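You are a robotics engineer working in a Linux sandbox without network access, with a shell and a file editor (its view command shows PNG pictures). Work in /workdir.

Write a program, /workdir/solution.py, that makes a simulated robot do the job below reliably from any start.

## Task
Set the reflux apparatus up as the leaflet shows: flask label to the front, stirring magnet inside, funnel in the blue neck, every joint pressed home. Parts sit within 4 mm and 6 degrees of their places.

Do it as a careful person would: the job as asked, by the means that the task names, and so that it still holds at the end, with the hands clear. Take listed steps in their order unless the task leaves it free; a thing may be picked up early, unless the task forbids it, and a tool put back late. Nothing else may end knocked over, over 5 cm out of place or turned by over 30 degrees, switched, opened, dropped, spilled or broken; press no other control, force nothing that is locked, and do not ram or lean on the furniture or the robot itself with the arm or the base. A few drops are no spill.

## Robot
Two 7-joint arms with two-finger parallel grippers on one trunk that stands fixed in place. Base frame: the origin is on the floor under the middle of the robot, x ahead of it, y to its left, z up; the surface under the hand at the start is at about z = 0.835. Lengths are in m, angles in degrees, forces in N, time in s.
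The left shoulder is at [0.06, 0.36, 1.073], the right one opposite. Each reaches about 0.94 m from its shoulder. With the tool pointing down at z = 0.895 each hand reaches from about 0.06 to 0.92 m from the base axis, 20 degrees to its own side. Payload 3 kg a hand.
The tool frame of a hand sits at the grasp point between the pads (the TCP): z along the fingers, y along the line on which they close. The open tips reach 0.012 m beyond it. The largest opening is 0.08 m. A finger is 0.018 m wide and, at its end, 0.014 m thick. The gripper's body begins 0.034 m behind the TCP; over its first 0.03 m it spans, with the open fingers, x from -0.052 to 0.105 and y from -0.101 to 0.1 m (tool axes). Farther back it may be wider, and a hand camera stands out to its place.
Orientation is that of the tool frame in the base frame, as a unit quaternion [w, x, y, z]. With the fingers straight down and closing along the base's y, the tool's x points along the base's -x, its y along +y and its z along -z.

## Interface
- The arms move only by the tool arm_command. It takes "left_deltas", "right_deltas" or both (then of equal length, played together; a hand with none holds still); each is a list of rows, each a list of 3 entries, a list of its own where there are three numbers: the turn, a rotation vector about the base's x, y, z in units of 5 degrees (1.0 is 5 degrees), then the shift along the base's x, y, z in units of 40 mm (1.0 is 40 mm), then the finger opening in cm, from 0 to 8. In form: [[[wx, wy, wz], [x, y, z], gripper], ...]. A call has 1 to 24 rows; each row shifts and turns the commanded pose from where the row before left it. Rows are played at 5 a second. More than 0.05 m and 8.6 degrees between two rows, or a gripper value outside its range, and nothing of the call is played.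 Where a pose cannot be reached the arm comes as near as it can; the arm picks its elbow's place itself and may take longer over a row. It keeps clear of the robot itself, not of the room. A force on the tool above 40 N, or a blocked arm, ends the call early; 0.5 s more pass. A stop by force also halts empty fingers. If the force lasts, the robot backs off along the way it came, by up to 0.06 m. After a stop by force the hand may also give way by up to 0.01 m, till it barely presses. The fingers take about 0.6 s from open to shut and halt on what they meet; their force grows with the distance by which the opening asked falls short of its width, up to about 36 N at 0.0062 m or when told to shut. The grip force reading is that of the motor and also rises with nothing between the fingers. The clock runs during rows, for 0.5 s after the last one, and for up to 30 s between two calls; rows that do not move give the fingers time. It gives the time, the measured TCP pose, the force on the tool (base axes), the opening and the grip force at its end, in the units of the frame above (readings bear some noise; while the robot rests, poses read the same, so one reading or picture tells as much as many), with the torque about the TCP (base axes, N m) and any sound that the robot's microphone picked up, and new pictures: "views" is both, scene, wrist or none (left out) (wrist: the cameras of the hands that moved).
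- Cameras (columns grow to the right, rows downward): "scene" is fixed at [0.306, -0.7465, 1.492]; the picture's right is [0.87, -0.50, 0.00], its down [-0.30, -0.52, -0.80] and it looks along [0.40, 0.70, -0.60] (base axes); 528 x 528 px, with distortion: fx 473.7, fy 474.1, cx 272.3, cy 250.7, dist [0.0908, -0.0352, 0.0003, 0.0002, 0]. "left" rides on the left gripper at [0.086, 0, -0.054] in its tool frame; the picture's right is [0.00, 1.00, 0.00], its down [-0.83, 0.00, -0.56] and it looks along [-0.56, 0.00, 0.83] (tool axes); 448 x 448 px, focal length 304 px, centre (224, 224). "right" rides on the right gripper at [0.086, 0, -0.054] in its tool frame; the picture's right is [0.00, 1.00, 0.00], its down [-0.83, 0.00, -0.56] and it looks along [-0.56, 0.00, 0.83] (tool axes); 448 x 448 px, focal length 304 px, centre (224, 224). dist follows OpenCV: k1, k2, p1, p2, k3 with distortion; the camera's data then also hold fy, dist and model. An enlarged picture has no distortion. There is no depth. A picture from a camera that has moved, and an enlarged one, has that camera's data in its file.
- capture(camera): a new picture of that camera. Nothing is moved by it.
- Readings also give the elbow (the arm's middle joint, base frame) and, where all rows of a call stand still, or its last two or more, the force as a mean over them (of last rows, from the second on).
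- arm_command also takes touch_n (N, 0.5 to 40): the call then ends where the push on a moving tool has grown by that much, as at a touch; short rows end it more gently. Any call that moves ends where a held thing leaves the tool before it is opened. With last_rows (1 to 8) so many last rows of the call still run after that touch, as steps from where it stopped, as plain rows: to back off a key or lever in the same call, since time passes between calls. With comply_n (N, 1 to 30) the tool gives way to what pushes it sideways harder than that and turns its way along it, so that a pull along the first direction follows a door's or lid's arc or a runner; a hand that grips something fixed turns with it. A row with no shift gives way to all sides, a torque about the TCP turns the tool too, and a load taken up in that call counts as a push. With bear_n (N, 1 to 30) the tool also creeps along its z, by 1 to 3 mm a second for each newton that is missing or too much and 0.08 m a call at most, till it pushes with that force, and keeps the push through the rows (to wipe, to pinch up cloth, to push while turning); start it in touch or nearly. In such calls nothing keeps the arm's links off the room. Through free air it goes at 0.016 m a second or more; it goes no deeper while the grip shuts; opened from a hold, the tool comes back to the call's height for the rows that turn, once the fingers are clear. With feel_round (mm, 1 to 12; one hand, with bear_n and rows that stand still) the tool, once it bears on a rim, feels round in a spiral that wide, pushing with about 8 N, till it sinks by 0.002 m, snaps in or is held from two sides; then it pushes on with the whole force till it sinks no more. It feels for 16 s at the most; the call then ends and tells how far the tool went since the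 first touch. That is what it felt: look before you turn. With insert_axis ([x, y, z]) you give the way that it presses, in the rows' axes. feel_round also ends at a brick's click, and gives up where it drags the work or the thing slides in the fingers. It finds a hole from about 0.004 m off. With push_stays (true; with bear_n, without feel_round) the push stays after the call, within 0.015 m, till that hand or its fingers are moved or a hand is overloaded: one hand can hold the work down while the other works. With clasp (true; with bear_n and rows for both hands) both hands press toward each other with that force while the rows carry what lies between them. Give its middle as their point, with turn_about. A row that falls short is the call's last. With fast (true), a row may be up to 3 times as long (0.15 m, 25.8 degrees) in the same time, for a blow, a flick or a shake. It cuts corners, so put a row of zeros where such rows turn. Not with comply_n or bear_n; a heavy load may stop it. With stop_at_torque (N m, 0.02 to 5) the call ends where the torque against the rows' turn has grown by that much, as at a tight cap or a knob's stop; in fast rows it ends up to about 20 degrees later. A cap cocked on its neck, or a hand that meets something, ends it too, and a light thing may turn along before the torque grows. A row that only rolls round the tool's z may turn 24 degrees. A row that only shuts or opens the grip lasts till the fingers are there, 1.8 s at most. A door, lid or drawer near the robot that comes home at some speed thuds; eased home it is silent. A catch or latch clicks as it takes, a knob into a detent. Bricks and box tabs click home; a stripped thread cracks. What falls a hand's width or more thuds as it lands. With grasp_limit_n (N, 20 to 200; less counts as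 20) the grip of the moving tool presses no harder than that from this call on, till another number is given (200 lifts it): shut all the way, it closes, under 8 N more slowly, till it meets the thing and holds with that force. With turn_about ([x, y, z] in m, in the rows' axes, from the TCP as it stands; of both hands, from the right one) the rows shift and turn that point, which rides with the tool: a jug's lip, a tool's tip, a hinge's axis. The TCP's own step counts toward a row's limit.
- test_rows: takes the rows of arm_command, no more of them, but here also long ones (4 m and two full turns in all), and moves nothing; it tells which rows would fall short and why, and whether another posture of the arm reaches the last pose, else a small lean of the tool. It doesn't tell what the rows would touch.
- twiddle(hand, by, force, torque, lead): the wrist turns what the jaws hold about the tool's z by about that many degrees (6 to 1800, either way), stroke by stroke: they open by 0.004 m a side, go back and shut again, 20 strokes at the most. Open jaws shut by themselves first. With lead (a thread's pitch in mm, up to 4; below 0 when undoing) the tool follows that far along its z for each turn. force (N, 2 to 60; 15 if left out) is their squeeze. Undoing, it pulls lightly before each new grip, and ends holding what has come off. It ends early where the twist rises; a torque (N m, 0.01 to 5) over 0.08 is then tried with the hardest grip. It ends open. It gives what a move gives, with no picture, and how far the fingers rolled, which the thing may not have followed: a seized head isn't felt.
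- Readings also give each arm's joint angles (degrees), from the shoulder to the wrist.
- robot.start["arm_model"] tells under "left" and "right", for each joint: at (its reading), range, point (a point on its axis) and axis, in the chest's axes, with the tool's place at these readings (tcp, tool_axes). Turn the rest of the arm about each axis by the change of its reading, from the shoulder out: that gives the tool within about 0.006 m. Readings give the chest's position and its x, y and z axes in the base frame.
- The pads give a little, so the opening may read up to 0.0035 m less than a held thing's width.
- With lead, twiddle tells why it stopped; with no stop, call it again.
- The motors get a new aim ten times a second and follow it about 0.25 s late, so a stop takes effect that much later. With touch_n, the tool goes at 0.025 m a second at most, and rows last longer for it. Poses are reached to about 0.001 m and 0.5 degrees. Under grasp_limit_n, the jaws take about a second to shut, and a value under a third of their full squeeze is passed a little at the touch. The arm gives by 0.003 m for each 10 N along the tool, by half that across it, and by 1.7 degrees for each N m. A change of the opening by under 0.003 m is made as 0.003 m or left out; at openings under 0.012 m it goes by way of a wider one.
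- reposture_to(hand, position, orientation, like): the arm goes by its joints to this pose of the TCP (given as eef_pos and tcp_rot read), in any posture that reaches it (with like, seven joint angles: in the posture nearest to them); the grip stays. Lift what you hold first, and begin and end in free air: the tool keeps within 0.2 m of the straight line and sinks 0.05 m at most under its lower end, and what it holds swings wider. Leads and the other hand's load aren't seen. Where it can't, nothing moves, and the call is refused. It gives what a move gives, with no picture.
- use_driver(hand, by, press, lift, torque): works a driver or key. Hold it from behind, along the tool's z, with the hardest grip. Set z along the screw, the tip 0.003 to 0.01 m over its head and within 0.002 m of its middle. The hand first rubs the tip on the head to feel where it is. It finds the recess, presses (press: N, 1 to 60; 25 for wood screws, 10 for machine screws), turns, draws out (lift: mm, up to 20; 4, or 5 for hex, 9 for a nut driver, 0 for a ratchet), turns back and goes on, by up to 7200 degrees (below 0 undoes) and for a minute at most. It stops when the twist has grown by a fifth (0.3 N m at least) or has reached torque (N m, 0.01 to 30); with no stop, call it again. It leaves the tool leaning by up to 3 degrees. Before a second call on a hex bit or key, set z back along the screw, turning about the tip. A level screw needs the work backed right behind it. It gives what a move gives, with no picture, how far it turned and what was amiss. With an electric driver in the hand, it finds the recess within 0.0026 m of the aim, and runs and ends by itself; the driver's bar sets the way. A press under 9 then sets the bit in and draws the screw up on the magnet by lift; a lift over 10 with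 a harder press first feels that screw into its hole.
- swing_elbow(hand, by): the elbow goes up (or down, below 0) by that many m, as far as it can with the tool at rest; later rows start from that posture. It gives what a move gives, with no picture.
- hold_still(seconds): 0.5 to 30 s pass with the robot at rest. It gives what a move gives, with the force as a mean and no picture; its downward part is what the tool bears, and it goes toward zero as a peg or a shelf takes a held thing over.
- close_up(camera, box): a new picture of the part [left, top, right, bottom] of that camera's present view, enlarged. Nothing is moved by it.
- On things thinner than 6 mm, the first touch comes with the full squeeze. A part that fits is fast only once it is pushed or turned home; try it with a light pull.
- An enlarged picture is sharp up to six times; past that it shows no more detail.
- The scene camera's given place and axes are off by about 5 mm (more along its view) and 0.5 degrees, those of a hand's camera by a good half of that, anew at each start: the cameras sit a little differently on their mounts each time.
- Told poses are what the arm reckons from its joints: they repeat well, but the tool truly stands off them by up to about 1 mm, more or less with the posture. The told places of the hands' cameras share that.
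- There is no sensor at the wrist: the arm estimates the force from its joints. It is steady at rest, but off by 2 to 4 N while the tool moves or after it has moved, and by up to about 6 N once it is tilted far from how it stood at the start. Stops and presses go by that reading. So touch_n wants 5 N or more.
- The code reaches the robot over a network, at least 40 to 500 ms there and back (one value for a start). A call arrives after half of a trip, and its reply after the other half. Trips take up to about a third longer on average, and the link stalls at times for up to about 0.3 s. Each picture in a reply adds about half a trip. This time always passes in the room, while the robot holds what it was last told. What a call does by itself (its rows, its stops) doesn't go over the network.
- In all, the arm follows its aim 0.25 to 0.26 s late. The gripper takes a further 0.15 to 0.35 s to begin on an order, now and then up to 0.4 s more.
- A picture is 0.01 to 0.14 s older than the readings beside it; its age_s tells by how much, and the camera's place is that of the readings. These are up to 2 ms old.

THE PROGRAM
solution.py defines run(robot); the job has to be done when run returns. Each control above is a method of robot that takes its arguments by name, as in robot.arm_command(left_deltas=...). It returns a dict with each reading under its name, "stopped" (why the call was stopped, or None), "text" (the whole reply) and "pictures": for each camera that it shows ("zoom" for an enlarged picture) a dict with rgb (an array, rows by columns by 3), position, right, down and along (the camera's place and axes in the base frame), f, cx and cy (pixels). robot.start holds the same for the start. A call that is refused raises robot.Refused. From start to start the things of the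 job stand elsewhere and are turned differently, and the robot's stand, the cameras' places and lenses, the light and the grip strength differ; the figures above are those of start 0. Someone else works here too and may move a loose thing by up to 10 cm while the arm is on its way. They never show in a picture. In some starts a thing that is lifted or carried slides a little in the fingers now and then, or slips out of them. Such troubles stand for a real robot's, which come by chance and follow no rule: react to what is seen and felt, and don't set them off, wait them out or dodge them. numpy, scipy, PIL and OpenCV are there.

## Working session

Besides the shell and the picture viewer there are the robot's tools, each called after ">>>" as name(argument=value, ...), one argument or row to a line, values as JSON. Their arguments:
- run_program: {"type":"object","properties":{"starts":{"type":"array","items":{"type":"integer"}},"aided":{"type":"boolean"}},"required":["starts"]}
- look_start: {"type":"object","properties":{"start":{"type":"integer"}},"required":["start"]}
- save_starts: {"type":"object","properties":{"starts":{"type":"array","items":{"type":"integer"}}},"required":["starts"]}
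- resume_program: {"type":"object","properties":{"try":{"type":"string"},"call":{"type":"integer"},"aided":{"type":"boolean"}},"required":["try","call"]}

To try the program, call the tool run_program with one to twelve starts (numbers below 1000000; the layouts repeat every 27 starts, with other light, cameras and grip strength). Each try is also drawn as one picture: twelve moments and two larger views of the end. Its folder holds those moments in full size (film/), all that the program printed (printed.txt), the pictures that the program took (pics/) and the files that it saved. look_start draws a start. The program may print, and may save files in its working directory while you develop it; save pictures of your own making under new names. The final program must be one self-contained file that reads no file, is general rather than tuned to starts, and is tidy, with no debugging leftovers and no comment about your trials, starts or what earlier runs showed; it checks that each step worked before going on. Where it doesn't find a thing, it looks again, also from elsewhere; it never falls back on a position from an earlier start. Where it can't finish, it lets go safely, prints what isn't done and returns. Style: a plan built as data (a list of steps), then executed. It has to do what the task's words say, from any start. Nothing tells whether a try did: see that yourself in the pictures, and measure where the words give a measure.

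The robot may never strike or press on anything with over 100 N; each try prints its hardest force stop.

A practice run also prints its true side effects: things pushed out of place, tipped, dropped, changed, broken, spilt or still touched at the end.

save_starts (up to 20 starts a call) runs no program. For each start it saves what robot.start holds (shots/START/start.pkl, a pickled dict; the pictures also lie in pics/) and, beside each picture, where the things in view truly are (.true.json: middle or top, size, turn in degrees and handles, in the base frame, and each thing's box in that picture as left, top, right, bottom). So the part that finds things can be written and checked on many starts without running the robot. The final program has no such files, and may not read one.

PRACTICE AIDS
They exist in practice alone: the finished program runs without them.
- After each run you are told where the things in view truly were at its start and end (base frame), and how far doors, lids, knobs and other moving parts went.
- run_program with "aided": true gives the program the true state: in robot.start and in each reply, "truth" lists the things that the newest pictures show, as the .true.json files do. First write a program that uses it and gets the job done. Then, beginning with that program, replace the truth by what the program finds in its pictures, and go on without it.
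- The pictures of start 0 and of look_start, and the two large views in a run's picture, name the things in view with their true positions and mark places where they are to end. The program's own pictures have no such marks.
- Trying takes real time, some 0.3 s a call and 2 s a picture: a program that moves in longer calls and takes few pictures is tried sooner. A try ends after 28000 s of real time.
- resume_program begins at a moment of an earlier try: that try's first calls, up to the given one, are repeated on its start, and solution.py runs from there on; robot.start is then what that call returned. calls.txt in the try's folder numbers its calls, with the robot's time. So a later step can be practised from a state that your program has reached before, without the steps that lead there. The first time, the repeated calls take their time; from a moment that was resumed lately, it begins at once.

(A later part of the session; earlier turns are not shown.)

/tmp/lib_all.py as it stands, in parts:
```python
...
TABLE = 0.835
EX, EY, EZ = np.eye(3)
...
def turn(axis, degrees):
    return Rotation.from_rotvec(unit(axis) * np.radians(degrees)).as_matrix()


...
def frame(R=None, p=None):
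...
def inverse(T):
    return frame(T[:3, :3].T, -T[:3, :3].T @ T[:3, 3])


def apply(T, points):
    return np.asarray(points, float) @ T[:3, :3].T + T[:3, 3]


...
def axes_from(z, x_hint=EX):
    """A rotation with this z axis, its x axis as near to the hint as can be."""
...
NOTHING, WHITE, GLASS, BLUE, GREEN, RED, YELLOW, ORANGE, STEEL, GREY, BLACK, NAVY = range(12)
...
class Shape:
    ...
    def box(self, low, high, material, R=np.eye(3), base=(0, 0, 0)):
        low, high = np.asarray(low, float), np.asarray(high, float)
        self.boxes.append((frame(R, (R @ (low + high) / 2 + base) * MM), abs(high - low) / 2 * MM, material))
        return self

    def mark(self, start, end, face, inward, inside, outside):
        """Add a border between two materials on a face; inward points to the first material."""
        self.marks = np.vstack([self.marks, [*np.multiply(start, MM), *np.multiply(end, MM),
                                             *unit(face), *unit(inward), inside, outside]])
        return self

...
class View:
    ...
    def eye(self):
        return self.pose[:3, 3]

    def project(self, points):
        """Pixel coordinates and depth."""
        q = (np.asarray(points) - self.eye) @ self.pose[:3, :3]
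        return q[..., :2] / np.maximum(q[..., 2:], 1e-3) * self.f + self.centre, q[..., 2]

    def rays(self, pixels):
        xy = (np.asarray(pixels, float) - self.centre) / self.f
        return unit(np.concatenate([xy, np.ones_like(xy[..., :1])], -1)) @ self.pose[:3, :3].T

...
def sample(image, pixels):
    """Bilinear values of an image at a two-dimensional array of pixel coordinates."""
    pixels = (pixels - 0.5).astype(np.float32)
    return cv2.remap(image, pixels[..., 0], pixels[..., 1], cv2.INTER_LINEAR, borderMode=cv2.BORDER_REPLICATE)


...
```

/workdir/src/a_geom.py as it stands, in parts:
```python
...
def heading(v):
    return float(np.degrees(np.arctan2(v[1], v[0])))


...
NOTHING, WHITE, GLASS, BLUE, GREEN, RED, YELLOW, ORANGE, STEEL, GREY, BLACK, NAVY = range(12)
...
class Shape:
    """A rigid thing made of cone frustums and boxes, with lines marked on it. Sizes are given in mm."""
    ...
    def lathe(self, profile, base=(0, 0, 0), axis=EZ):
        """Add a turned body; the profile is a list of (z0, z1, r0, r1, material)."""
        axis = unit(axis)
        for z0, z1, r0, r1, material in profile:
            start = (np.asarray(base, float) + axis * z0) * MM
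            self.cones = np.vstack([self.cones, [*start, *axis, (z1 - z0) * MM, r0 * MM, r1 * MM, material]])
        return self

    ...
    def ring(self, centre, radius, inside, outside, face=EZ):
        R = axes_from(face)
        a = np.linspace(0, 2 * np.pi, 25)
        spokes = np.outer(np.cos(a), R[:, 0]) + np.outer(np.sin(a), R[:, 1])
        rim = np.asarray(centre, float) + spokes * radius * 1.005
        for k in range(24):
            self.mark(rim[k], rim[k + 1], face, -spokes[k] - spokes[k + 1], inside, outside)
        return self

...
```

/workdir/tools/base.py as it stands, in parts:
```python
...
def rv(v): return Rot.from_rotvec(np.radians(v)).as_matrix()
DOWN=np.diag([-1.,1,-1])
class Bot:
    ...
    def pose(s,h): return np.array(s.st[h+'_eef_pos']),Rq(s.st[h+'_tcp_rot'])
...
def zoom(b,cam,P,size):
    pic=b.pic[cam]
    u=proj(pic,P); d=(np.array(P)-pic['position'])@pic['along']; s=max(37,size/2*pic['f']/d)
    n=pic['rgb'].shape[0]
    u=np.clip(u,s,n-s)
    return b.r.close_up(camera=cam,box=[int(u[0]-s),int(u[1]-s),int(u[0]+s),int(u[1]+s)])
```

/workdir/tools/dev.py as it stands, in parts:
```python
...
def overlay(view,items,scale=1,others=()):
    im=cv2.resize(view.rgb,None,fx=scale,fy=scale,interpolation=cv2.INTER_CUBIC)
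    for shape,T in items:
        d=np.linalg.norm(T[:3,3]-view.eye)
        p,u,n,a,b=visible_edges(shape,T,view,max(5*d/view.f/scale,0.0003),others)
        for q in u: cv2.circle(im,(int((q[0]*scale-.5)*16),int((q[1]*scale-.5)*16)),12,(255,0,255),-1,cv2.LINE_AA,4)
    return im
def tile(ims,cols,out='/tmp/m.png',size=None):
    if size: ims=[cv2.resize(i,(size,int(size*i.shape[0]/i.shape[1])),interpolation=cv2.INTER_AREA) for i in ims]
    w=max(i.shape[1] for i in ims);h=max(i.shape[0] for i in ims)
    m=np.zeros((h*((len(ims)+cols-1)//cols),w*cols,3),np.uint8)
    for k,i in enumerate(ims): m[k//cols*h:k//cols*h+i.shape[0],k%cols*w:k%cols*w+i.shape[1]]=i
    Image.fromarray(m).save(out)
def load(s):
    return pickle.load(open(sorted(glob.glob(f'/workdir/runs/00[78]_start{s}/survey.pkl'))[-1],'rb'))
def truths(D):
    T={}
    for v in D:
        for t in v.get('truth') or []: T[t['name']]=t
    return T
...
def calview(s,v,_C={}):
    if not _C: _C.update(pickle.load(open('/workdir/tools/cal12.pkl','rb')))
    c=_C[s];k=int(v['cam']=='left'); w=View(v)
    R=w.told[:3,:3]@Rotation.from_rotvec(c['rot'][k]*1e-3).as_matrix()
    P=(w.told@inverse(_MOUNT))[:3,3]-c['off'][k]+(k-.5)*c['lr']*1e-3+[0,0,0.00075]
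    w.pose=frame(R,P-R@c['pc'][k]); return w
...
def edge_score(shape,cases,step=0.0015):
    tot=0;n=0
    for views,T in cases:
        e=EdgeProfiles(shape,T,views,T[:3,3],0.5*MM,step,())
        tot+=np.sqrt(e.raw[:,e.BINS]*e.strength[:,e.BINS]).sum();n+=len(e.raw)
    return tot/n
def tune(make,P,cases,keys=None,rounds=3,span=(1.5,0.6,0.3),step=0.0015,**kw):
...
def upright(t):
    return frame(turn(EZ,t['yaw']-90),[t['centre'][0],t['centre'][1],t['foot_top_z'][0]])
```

View /tmp/m2.png

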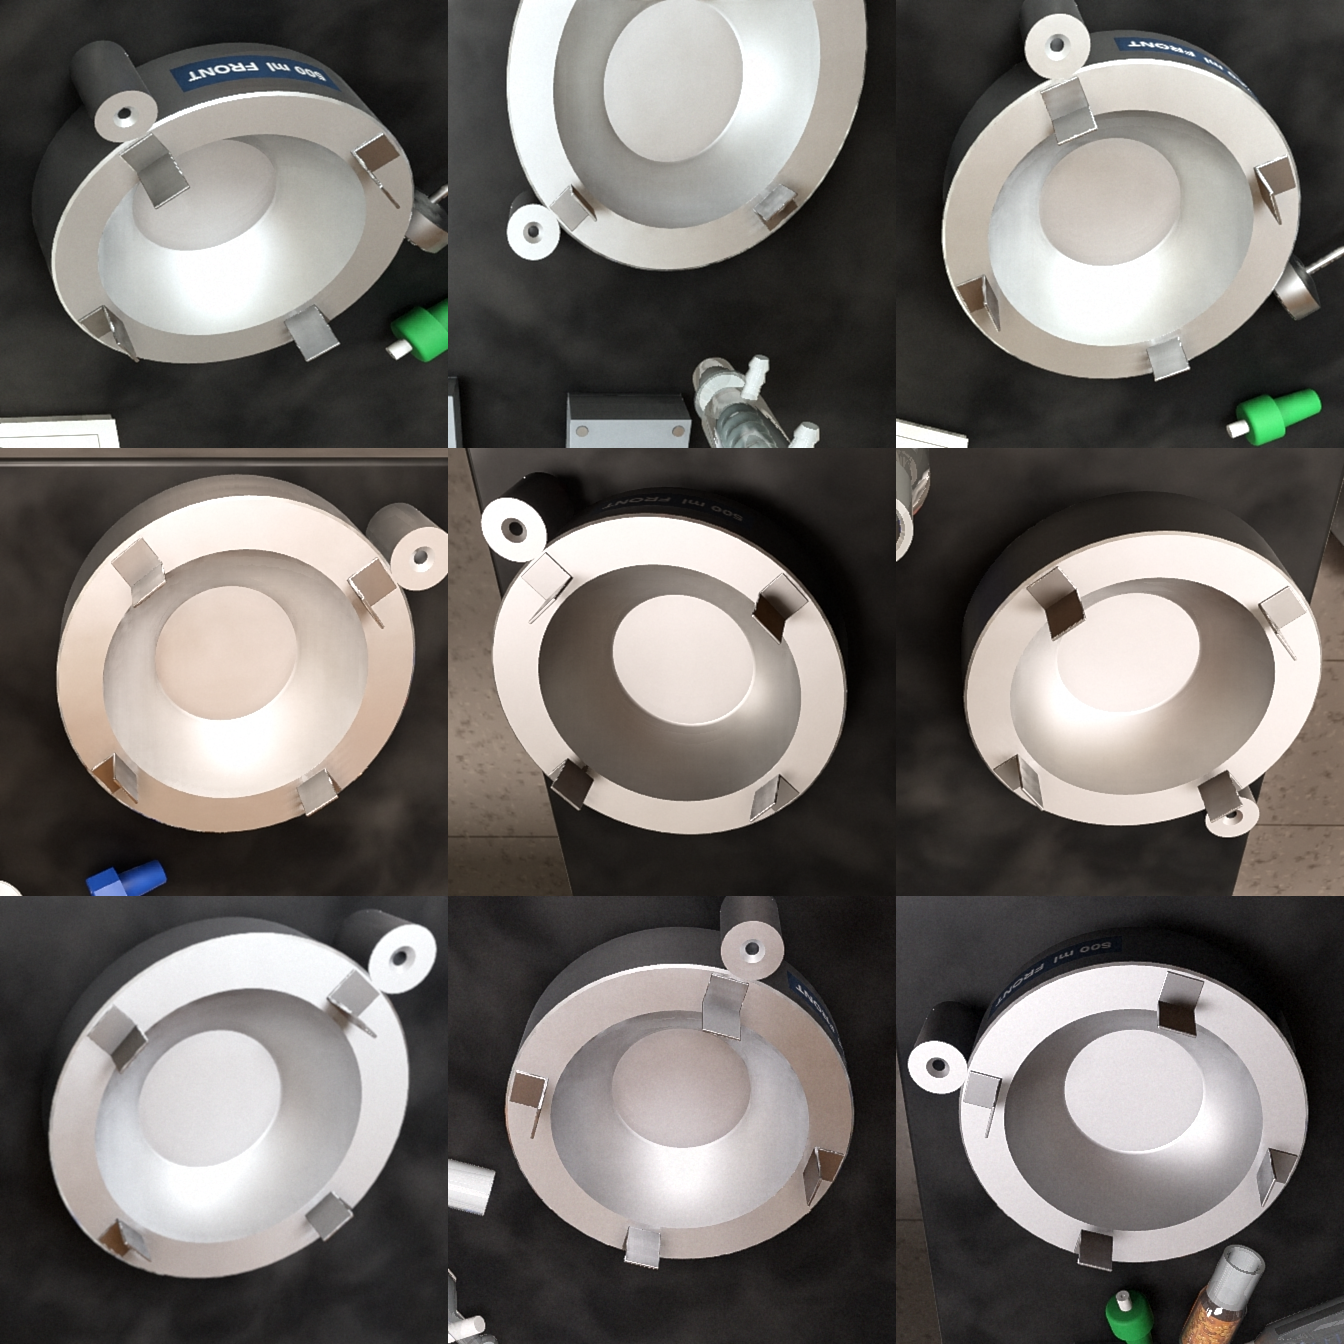

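```bash
cd /workdir; cat > /tmp/t.py <<'E'
exec(open('/workdir/tools/dev.py').read())
def make(R=65,h=36,ri=49,px=52,py=52,pr=10,ph=46,cr=4.5,hr=2.4,hz=43):
    s=Shape().lathe([(0,h,R,R,NOTHING)]).lathe([(0,ph,pr,pr,NOTHING)],(px,py,0))
    s.ring((0,0,h),R,WHITE,NOTHING).ring((0,0,h),ri,GREY,WHITE).ring((px,py,ph),pr,WHITE,NOTHING).ring((px,py,ph),hr,NOTHING,WHITE)
    return s
cases=[]
for s in (5,6,8,3,7,11):
    D=load(s);t=truths(D)['heating block']
    cases.append(([calview(s,v) for v in D if v['tag']=='heating block'],upright(t)))
import inspect
P={k:v.default for k,v in inspect.signature(make).parameters.items()}
P=tune(make,P,cases,keys='h R ri ph px py pr hr'.split(),shift=[2e-3,2e-3,1e-4],tilt=[.01,.01,1],span=(6,2,0.6,0.3),rounds=4)
print([c[1][:3,3] for c in cases],[heading(c[1][:3,0]) for c in cases])
tile([overlay(v,[(make(**P),T)]) for V,T in cases[:3] for v in V],3)
E
sed -i 's/rim = np.asarray(centre, float) + spokes \* radius \* 1.005/rim = np.asarray(centre, float) + spokes * radius * 1.0014/; s/a = np.linspace(0, 2 \* np.pi, 25)/a = np.linspace(0, 2 * np.pi, 49)/; s/for k in range(24):/for k in range(48):/' src/a_geom.py
(time python3 /tmp/t.py) 2>&1 | grep -v Warn &
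cat > /tmp/t2.py <<'E'
exec(open('/workdir/tools/dev.py').read())
ims=[]
for n,ss in (('stem thermometer',(5,)),('rubber sleeve',(5,)),('stirring magnet',(4,))):
  for s in ss:
    D=load(s);T=truths(D);t=T[n];print(t)
    for v in D:
        if v['tag']==n: ims.append(v['rgb'])
tile(ims,3,'/tmp/m2.png')
E
python3 /tmp/t2.py; wait
```

```text
{'name': 'stem thermometer', 'centre': [0.776, 0.301, 0.925], 'size': [0.012, 0.014, 0.173], 'yaw': -90.0, 'tilt': 1, 'foot_top_z': [0.839, 1.012]}
{'name': 'rubber sleeve', 'centre': [0.625, -0.348, 0.872], 'size': [0.019, 0.019, 0.018], 'yaw': -114.0, 'tilt': 0, 'foot_top_z': [0.863, 0.881]}
{'name': 'stirring magnet', 'centre': [0.616, -0.377, 0.868], 'size': [0.019, 0.01, 0.01], 'yaw': -9.0, 'tilt': 0, 'foot_top_z': [0.863, 0.873]}
q [0.249 0.312 0.26  0.222 0.226 0.265]
{'R': 65.0, 'h': 36.0, 'ri': 53.0, 'px': 52.0, 'py': 52.0, 'pr': 4.0, 'ph': 46.0, 'cr': 4.5, 'hr': 0.4, 'hz': 43}
q [0.298 0.314 0.276 0.231 0.286 0.288]
{'R': 65.0, 'h': 36.0, 'ri': 53.0, 'px': 52.67, 'py': 52.67, 'pr': 4.0, 'ph': 46.67, 'cr': 4.5, 'hr': -0.27, 'hz': 43}
q [0.296 0.32  0.294 0.232 0.287 0.286]
{'R': 65.0, 'h': 36.2, 'ri': 52.8, 'px': 52.67, 'py': 52.47, 'pr': 4.0, 'ph': 46.47, 'cr': 4.5, 'hr': -0.07, 'hz': 43}
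q [0.299 0.32  0.3   0.234 0.291 0.289]
{'R': 65.1, 'h': 36.2, 'ri': 52.7, 'px': 52.67, 'py': 52.47, 'pr': 3.8, 'ph': 46.57, 'cr': 4.5, 'hr': -0.17, 'hz': 43}
[array([ 0.747, -0.032,  0.835]), array([ 0.61 , -0.166,  0.835]), array([ 0.687, -0.011,  0.835]), array([ 0.793, -0.07 ,  0.835]), array([ 0.748, -0.031,  0.835]), array([ 0.647, -0.059,  0.835])] [-178.96643678624585, 85.30758302955105, 117.58518857768325, -178.4593654781881, 179.399640533926, 95.67744615937814]

real	0m30.144s
user	0m31.305s
sys	0m0.316s
```

View /tmp/m.png

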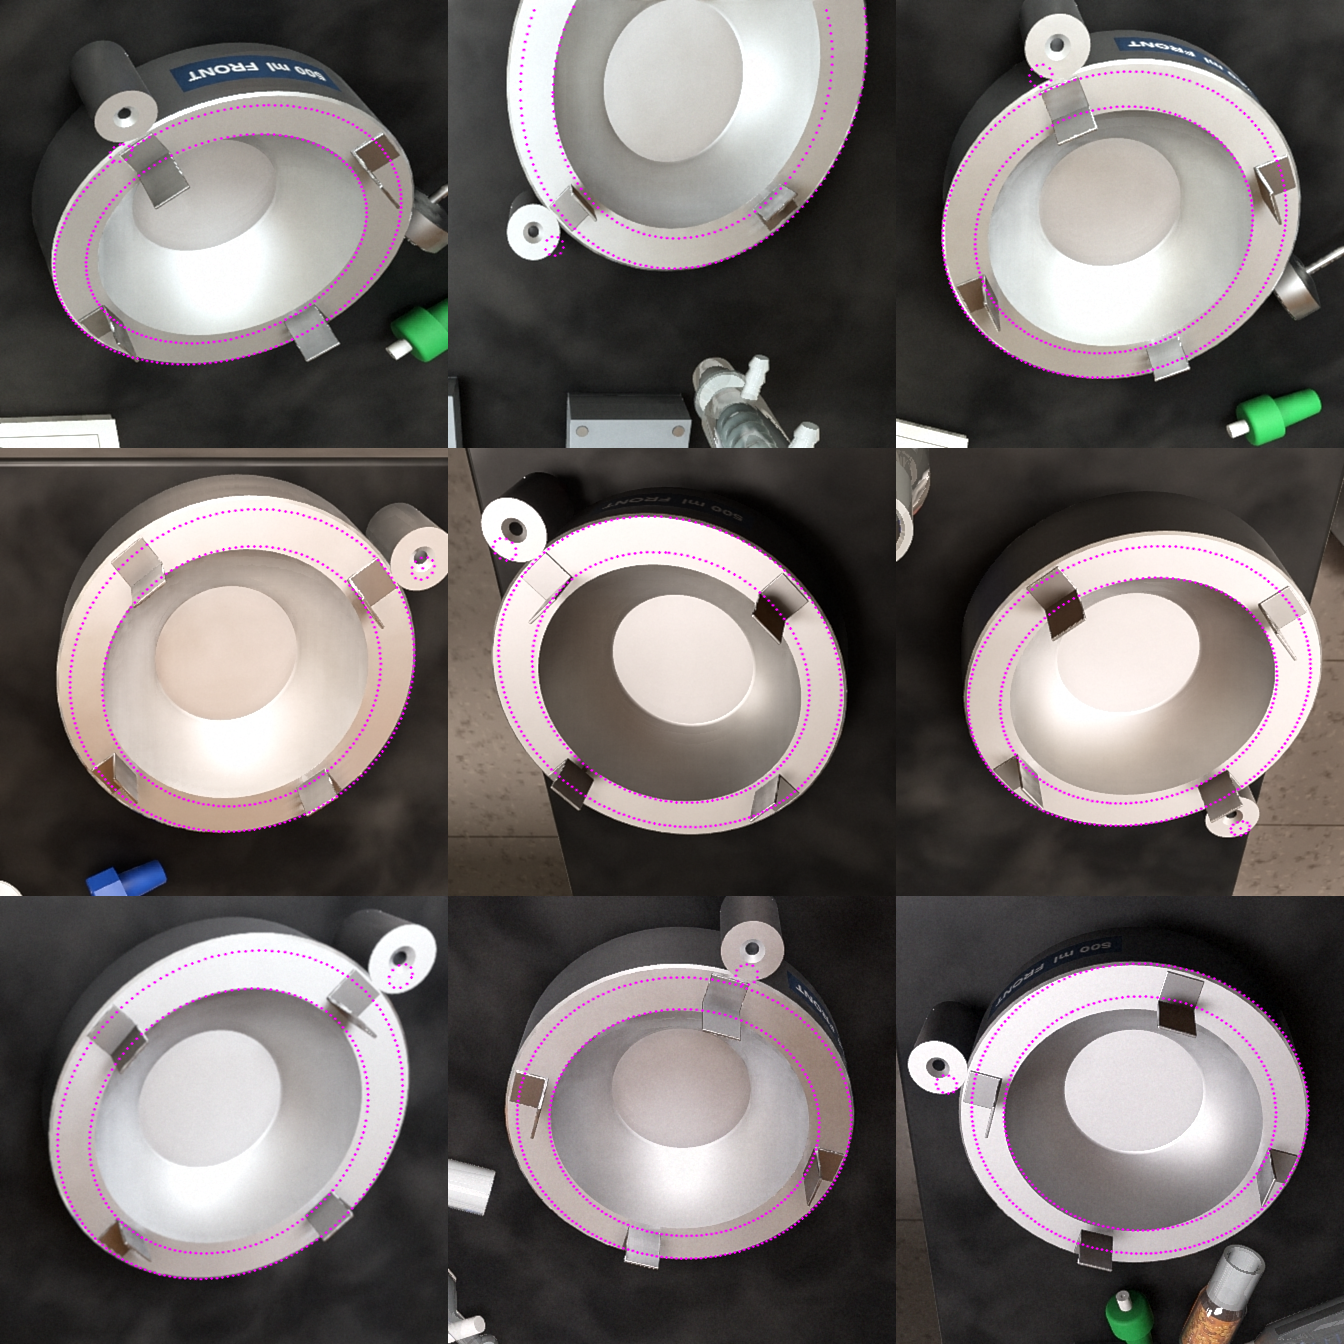

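View /tmp/m2.png

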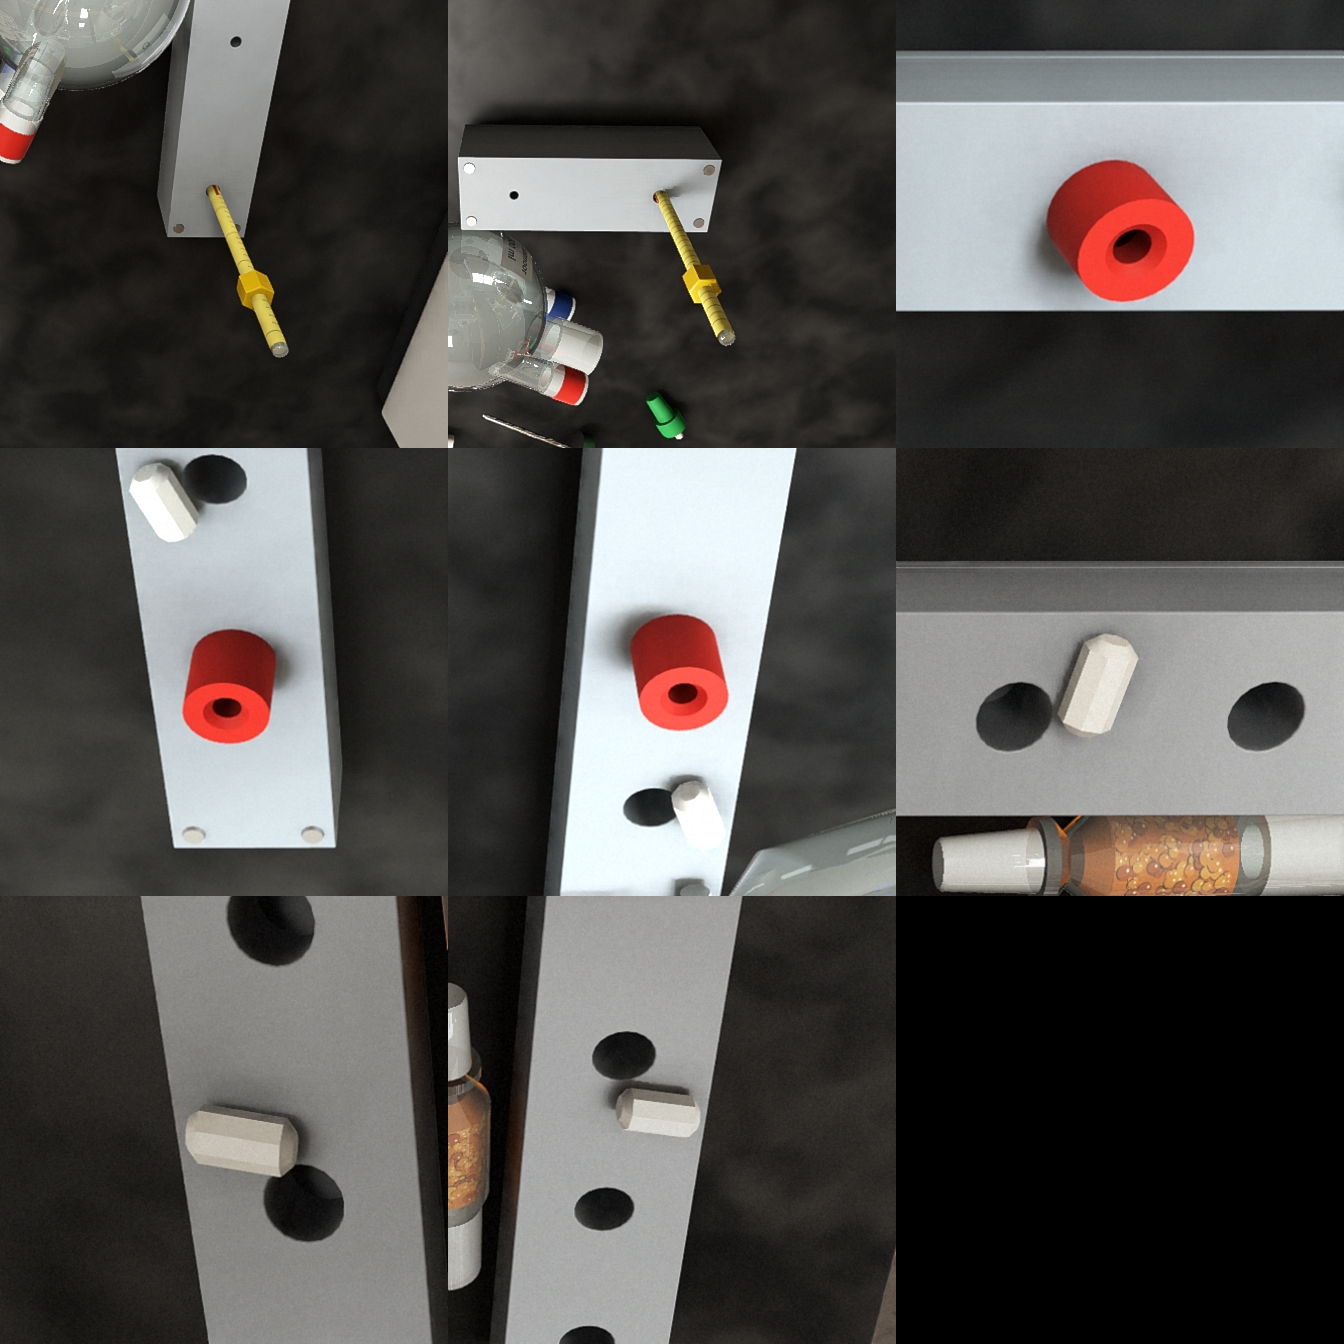

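```bash
cd /workdir; cat >> tools/dev.py <<'E'
def tri(views,px):
    A=np.zeros((3,3));b=np.zeros(3)
    for v,u in zip(views,px):
        d=v.rays(np.array(u,float));M=np.eye(3)-np.outer(d,d);A+=M;b+=M@v.eye
    return np.linalg.solve(A,b)
def rectify(view,z,x0,x1,y0,y1,res=0.001):
    Y,X=np.meshgrid(np.arange(y1,y0,-res)-res/2,np.arange(x1,x0,-res)-res/2)
    u,d=view.project(np.stack([X,Y,0*X+z],-1))
    im=sample(view.rgb,u).astype(float); im[(u<0).any(-1)|(u>view.size).any(-1)|(d<0)]=np.nan
    return im
E
cat > /tmp/t.py <<'E'
exec(open('/workdir/tools/dev.py').read())
for s,px in ((5,[(124,114),(85,231),(161,43)]),(6,[(420,108),(66,81),(336,369)]),(8,[(403,61),(304,52),(41,170)])):
    D=load(s);t=truths(D)['heating block'];V=[calview(s,v) for v in D if v['tag']=='heating block']
    print(apply(inverse(upright(t)),tri(V,px))*1000)
def make(R=68,h=38,ri=51,px=56,py=56,pr=10,ph=46,cr=4.5,hr=2.4,hz=43):
    s=Shape().lathe([(0,h,R,R,NOTHING)]).lathe([(0,ph,pr,pr,NOTHING)],(px,py,0))
    s.ring((0,0,h),R,WHITE,NOTHING).ring((0,0,h),ri,GREY,WHITE).ring((px,py,ph),pr,WHITE,NOTHING)
    return s
cases=[]
for s in (5,6,8,3,7,11):
    D=load(s);t=truths(D)['heating block']
    cases.append(([calview(s,v) for v in D if v['tag']=='heating block'],upright(t)))
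best=max((edge_score(Shape().lathe([(0,h,R,R,NOTHING)]).ring((0,0,h),R,WHITE,NOTHING),cases,0.004),h,R) for h in range(30,46) for R in np.arange(64,72,1));print(best)
best2=max((edge_score(Shape().lathe([(0,h,R,R,NOTHING)]).ring((0,0,h),R,GREY,WHITE),cases,0.004),h,R) for h in range(30,46) for R in np.arange(47,55,1));print(best2)
E
python3 /tmp/t.py &
cat > /tmp/t2.py <<'E'
exec(open('/workdir/tools/dev.py').read())
s=7;D=load(s);V=[calview(s,v) for v in D if v['tag']=='survey']
print(truths(D)['stem thermometer'])
ims=[]
for z in (0.863,0.875):
    a=np.nanmedian([rectify(v,z,0.5,0.9,-0.56,0.42,0.00075) for v in V],0)
    ims.append(np.nan_to_num(a).astype(np.uint8))
tile(ims,1,'/tmp/m2.png')
E
python3 /tmp/t2.py 2>&1 | grep -v Warn; wait
```

```text
{'name': 'stem thermometer', 'centre': [0.776, 0.301, 0.925], 'size': [0.012, 0.014, 0.173], 'yaw': -90.0, 'tilt': 1, 'foot_top_z': [0.839, 1.012]}
[56.585 52.486 34.325]
[56.403 52.866 34.613]
[55.707 52.642 36.275]
(np.float64(0.24460929705510173), 35, np.int64(69))
(np.float64(0.07387910429455648), 38, np.int64(50))
```

View /tmp/m2.png

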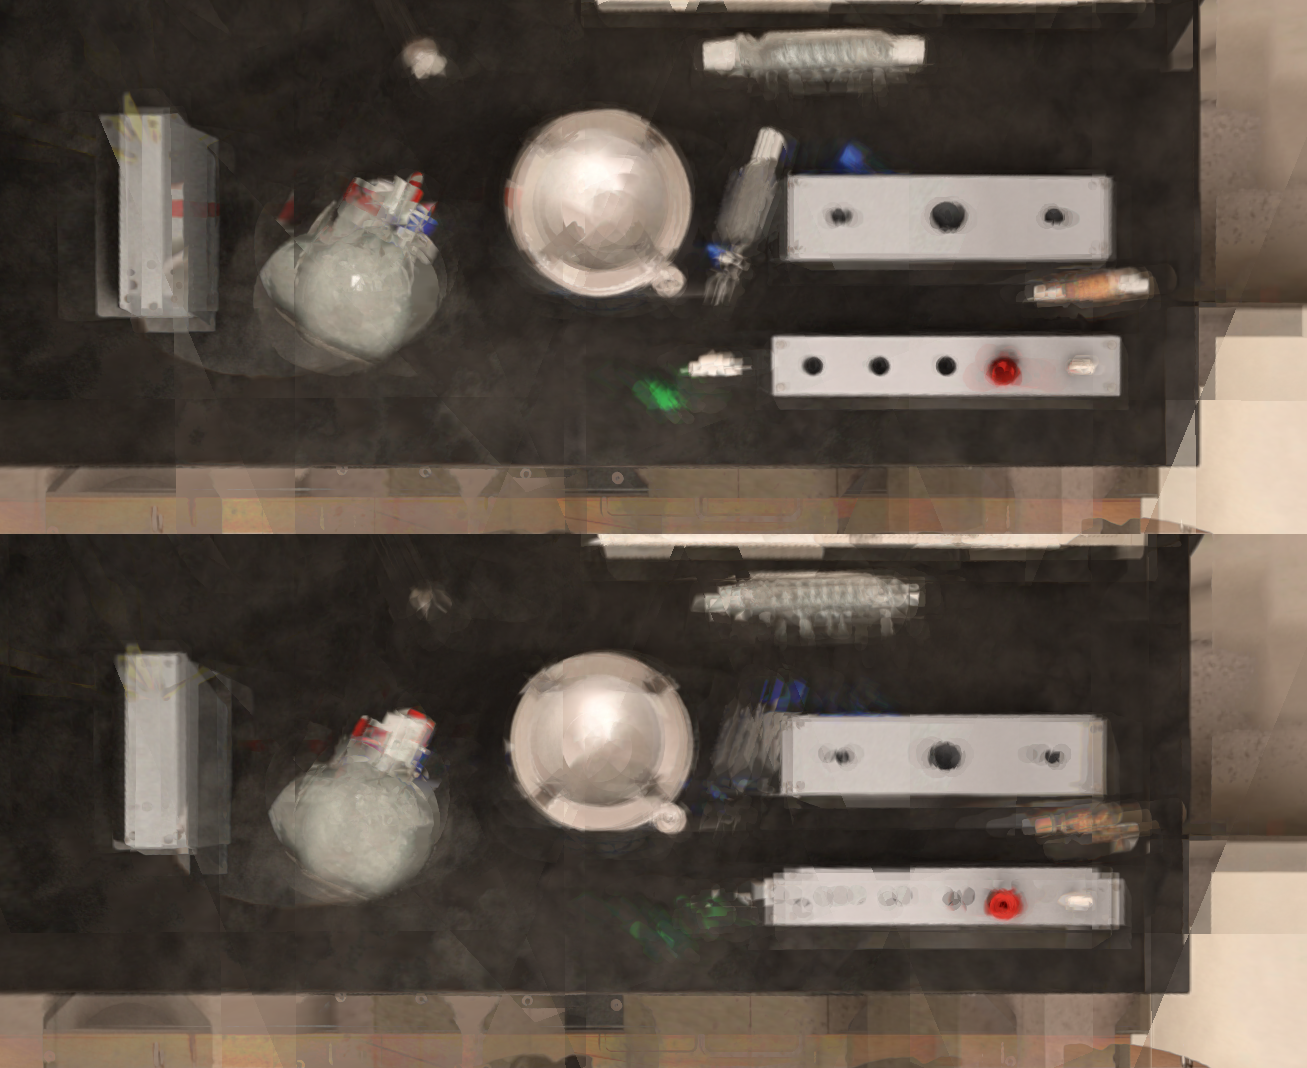

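```bash
cd /workdir; cat > /tmp/t.py <<'E'
exec(open('/workdir/tools/dev.py').read())
def make(R=68.5,h=36,ri=50.5,px=58.3,py=52.6,pr=10.5,ph=42,cr=4.5,hr=2.4,hz=43):
    s=Shape().lathe([(0,h,R,R,NOTHING)]).lathe([(0,ph,pr,pr,NOTHING)],(px,py,0))
    s.ring((0,0,h),R,WHITE,NOTHING).ring((0,0,h),ri,GREY,WHITE).ring((px,py,ph),pr,WHITE,NOTHING)
    return s
cases=[]
for s in (5,6,8,3,7,11):
    D=load(s);t=truths(D)['heating block']
    cases.append(([calview(s,v) for v in D if v['tag']=='heating block'],upright(t)@frame(p=[-0.002,0,0])))
import inspect
P={k:v.default for k,v in inspect.signature(make).parameters.items()}
P=tune(make,P,cases,keys='ph h R ri px py pr'.split(),shift=[1e-3,1e-3,1e-4],tilt=[.01,.01,.5],span=(4.5,1.5,0.6,0.3),rounds=4)
print([c[1][:3,3] for c in cases],[heading(c[1][:3,0]) for c in cases])
tile([overlay(v,[(make(**P),T)]) for V,T in cases[:2] for v in V],3)
def make(lx=22,ly=130,lh=28,wx=111.5,wy=0,wa=32,wb=120,wh=32,tx=113,ty=591,ta=72,tb=22,th=43):
    s=Shape()
    for x,y,a,b,h in((0,0,lx,ly,lh),(wx,wy,wa,wb,wh),(tx,ty,ta,tb,th)):
        s.box((x-a,y-b,0),(x+a,y+b,h),NOTHING)
        c=[(x-a,y-b,h),(x+a,y-b,h),(x+a,y+b,h),(x-a,y+b,h)]
        for p,q in zip(c,c[1:]+c[:1]): s.mark(p,q,EZ,np.cross(EZ,np.subtract(q,p)),GREY,NOTHING)
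    return s
cases=[]
for s in (7,3,5):
    D=load(s);t=truths(D)['stem thermometer']
    cases.append(([calview(s,v) for v in D if v['tag']=='survey'],frame(p=[t['centre'][0]-0.151,t['centre'][1]-0.591,TABLE])))
P={k:v.default for k,v in inspect.signature(make).parameters.items()}
P=tune(make,P,cases,keys='wh th wx tx ty lx ly wa wb ta tb wy'.split(),shift=[1e-3,1e-3,1e-4],tilt=[.01,.01,.01],span=(4.5,3,1.5,0.6),rounds=4,step=0.01)
print([c[1][:3,3] for c in cases])
tile([overlay(v,[(make(**P),cases[0][1])]) for v in cases[0][0][2:14:2]],3,'/tmp/m1.png')
E
python3 /tmp/t.py 2>&1 | grep -v Warn &
cat > /tmp/t2.py <<'E'
exec(open('/workdir/tools/dev.py').read())
import inspect
def go(name,make,starts,pose,keys=None,**kw):
    cases=[]
    for s in starts:
        D=load(s);t=truths(D)[name]
        cases.append(([calview(s,v) for v in D if v['tag']==name],pose(t)))
    P={k:v.default for k,v in inspect.signature(make).parameters.items()}
    P=tune(make,P,cases,keys,**kw)
    print([c[1][:3,3] for c in cases])
    return [overlay(v,[(make(**P),T)]) for V,T in cases[:2] for v in V][:3]
def th(r=3.2,c0=128,c1=142,rc=6.5,top=170):
    return Shape().lathe([(0,c0,r,r,YELLOW),(c0,c1,rc,rc,YELLOW),(c1,top,r,r,YELLOW),(top,173,r,1.5,GLASS)])
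def sl(r=9.8,h=18): return Shape().lathe([(0,h,r,r,RED)])
def mg(r=5,a=7.3,b=9.7,e=3): return Shape().lathe([(-b,-a,e,r,WHITE),(-a,a,r,r,WHITE),(a,b,r,e,WHITE)])
ims=go('stem thermometer',th,(0,3,5,7,11),upright,shift=[1e-3,1e-3,1e-4],tilt=[1,1,.1],span=(3,0.9,0.3))
ims+=go('rubber sleeve',sl,(0,3,5,7,11),upright,shift=[1e-3,1e-3,1e-4],tilt=.1)
ims+=go('stirring magnet',mg,(4,2,5,10),lambda t:frame(axes_from(turn(EZ,t['yaw'])@EX,EZ),t['centre']),shift=1e-3,tilt=2,span=(.9,.6,.3))
tile(ims,3,'/tmp/m2.png')
E
python3 /tmp/t2.py 2>&1 | grep -v Warn; wait
```

```text
  cos = (r0 + (r1 - r0) / length * e[2]) / max(e[0], 1e-9)
q [0.619 0.501 0.634 0.589 0.609]
{'r': 3.2, 'c0': 128.0, 'c1': 139.0, 'rc': 6.5, 'top': 172.0}
q [0.635 0.5   0.649 0.614 0.622]
{'r': 3.2, 'c0': 127.7, 'c1': 139.3, 'rc': 6.5, 'top': 172.0}
q [0.634 0.499 0.648 0.614 0.621]
{'r': 3.3, 'c0': 128.0, 'c1': 139.5, 'rc': 6.6, 'top': 171.9}
[array([0.775, 0.3  , 0.839]), array([0.824, 0.246, 0.839]), array([0.774, 0.3  , 0.839]), array([0.776, 0.301, 0.839]), array([0.775, 0.299, 0.839])]
q [0.477 0.457 0.475 0.43  0.369]
{'r': 9.8, 'h': 19.0}
q [0.549 0.503 0.559 0.416 0.437]
{'r': 10.0, 'h': 18.8}
q [0.664 0.61  0.663 0.486 0.528]
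{'r': 10.2, 'h': 18.6}
[array([ 0.628, -0.341,  0.863]), array([ 0.658, -0.414,  0.863]), array([ 0.624, -0.348,  0.863]), array([ 0.622, -0.334,  0.863]), array([ 0.62 , -0.308,  0.863])]
q [0.722 0.475 0.705 0.669]
{'r': 5.0, 'a': 7.3, 'b': 9.4, 'e': 3.0}
q [0.727 0.472 0.706 0.66 ]
{'r': 5.2, 'a': 7.3, 'b': 9.4, 'e': 3.0}
q [0.717 0.478 0.701 0.654]
{'r': 5.2, 'a': 7.2, 'b': 9.4, 'e': 3.0}
[array([ 0.615, -0.378,  0.868]), array([ 0.624, -0.416,  0.87 ]), array([ 0.613, -0.293,  0.869]), array([ 0.633, -0.421,  0.867])]
q [0.543 0.618 0.548 0.418 0.537 0.597]
{'R': 68.5, 'h': 36.0, 'ri': 50.5, 'px': 58.3, 'py': 52.6, 'pr': 10.5, 'ph': 37.5, 'cr': 4.5, 'hr': 2.4, 'hz': 43}
q [0.575 0.655 0.572 0.494 0.57  0.617]
{'R': 68.0, 'h': 35.5, 'ri': 50.5, 'px': 58.3, 'py': 52.6, 'pr': 11.0, 'ph': 37.5, 'cr': 4.5, 'hr': 2.4, 'hz': 43}
q [0.668 0.783 0.732 0.653 0.654 0.644]
{'R': 68.0, 'h': 35.5, 'ri': 50.3, 'px': 57.9, 'py': 52.2, 'pr': 11.2, 'ph': 37.1, 'cr': 4.5, 'hr': 2.4, 'hz': 43}
q [0.68  0.794 0.763 0.661 0.651 0.66 ]
{'R': 68.0, 'h': 35.5, 'ri': 50.2, 'px': 57.8, 'py': 52.1, 'pr': 11.2, 'ph': 37.1, 'cr': 4.5, 'hr': 2.4, 'hz': 43}
[array([ 0.745, -0.031,  0.835]), array([ 0.609, -0.168,  0.834]), array([ 0.684, -0.013,  0.835]), array([ 0.796, -0.072,  0.834]), array([ 0.745, -0.03 ,  0.835]), array([ 0.644, -0.058,  0.835])] [179.7588891113677, 85.01011614184527, 118.13465368616619, 179.55260698894332, 179.77392781690457, 94.86490554591067]
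q [0.834 0.763 0.817]
{'lx': 22.0, 'ly': 130.0, 'lh': 28, 'wx': 110.0, 'wy': 0.0, 'wa': 30.5, 'wb': 120.0, 'wh': 32.0, 'tx': 110.0, 'ty': 589.5, 'ta': 70.5, 'tb': 22.0, 'th': 47.5}
q [0.938 0.881 0.928]
{'lx': 22.0, 'ly': 130.0, 'lh': 28, 'wx': 110.0, 'wy': 0.0, 'wa': 30.5, 'wb': 120.0, 'wh': 33.0, 'tx': 110.0, 'ty': 589.5, 'ta': 70.5, 'tb': 22.0, 'th': 49.5}
q [0.944 0.891 0.93 ]
{'lx': 22.5, 'ly': 130.0, 'lh': 28, 'wx': 110.0, 'wy': 0.0, 'wa': 30.5, 'wb': 120.0, 'wh': 33.0, 'tx': 110.0, 'ty': 589.5, 'ta': 70.5, 'tb': 22.5, 'th': 49.5}
q [0.945 0.892 0.931]
{'lx': 22.3, 'ly': 130.2, 'lh': 28, 'wx': 110.0, 'wy': 0.0, 'wa': 30.5, 'wb': 120.2, 'wh': 33.2, 'tx': 110.0, 'ty': 589.5, 'ta': 70.3, 'tb': 22.5, 'th': 49.5}
[array([ 0.626, -0.289,  0.835]), array([ 0.675, -0.341,  0.835]), array([ 0.625, -0.29 ,  0.836])]
```

View /tmp/m.png

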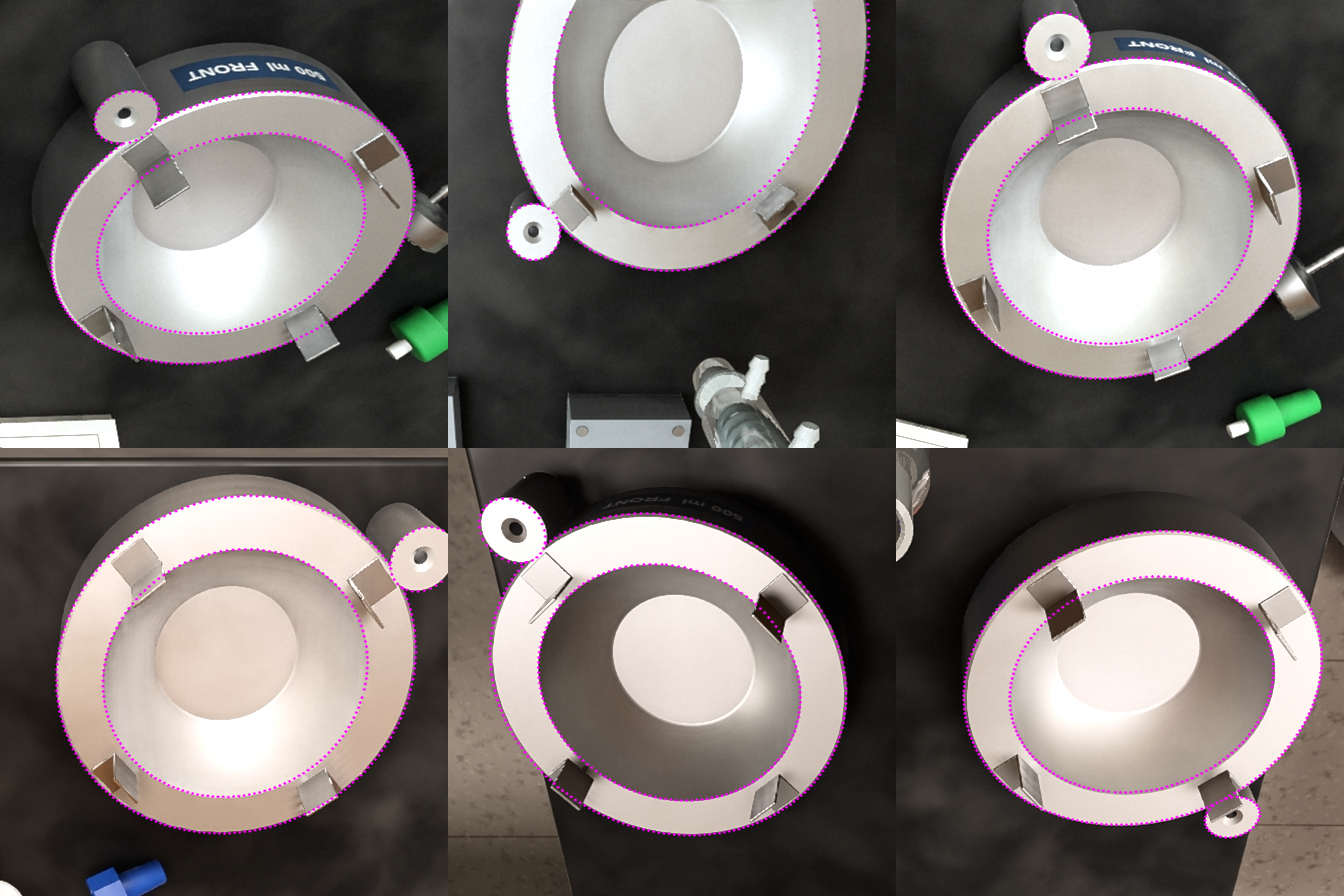

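```bash
cd /workdir
cat > /tmp/p.py <<'E'
def rep(b,h,tag=''):
    s=b.st; print(tag,np.round(np.array(s[h+'_eef_pos'])*1000,1),'F',s[h+'_ft_force'],'M',s[h+'_moment'],'w',s[h+'_grip_width'],s[h+'_finger_force'],s['stopped'] or '',[l for l in s['text'].split('\n') if 'sound' in l.lower() or 'heard' in l.lower()] or '')
def still(b,h,n=3,g=None,**k):
    if g is not None: b.g[h]=g
    b.st=b.r.arm_command(**{h+'_deltas':[[[0,0,0],[0,0,0],b.g[h]]]*n},**k); return b.st
def truth(b,name=None):
    r=b.r.capture(camera='scene')
    T={t['name']:t for t in r['truth']}
    if name: print(T.get(name))
    return T
def look(b,h,P,size=0.2):
    b.pic={h:b.r.capture(camera=h)['pictures'][h]}; zoom(b,h,P,size)
def run(robot):
    b=Bot(robot); h='right'
    b.go('left',[0.45,0.40,1.2],DOWN)
    c=np.array([0.644,-0.058,0.835]); a=95
    # grasp rim at local direction 180
    u=rv([0,0,a+180])@[1,0,0]
    R=rv([0,0,a+180+90])@DOWN
    p=c+u*0.055+[0,0,0.033]
    b.go(h,p+[0,0,0.1],R,g=4.5); b.go(h,p,R,step=0.02); rep(b,h,'at')
    still(b,h,6,0); rep(b,h,'shut')
    for k in range(4):
        b.go(h,p+[0,0,0.006*(k+1)],R); still(b,h); rep(b,h,'lift')
    print(b.st['text'])
    truth(b,'heating block'); look(b,'scene',c)
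    Q=rv([0,0,85]); c2=np.array([0.64,-0.06,0.835])
    b.go(h,c2+Q@(p-c)+[0,0,0.024],Q@R); rep(b,h,'turned');truth(b,'heating block')
    b.go(h,c2+Q@(p-c),Q@R,step=0.006); still(b,h); rep(b,h,'down')
    still(b,h,5,4.5); b.go(h,b.pose(h)[0]+[0,0,0.15]); truth(b,'heating block')
E
cat tools/base.py /tmp/p.py > solution.py
```

```text
(no output)
```

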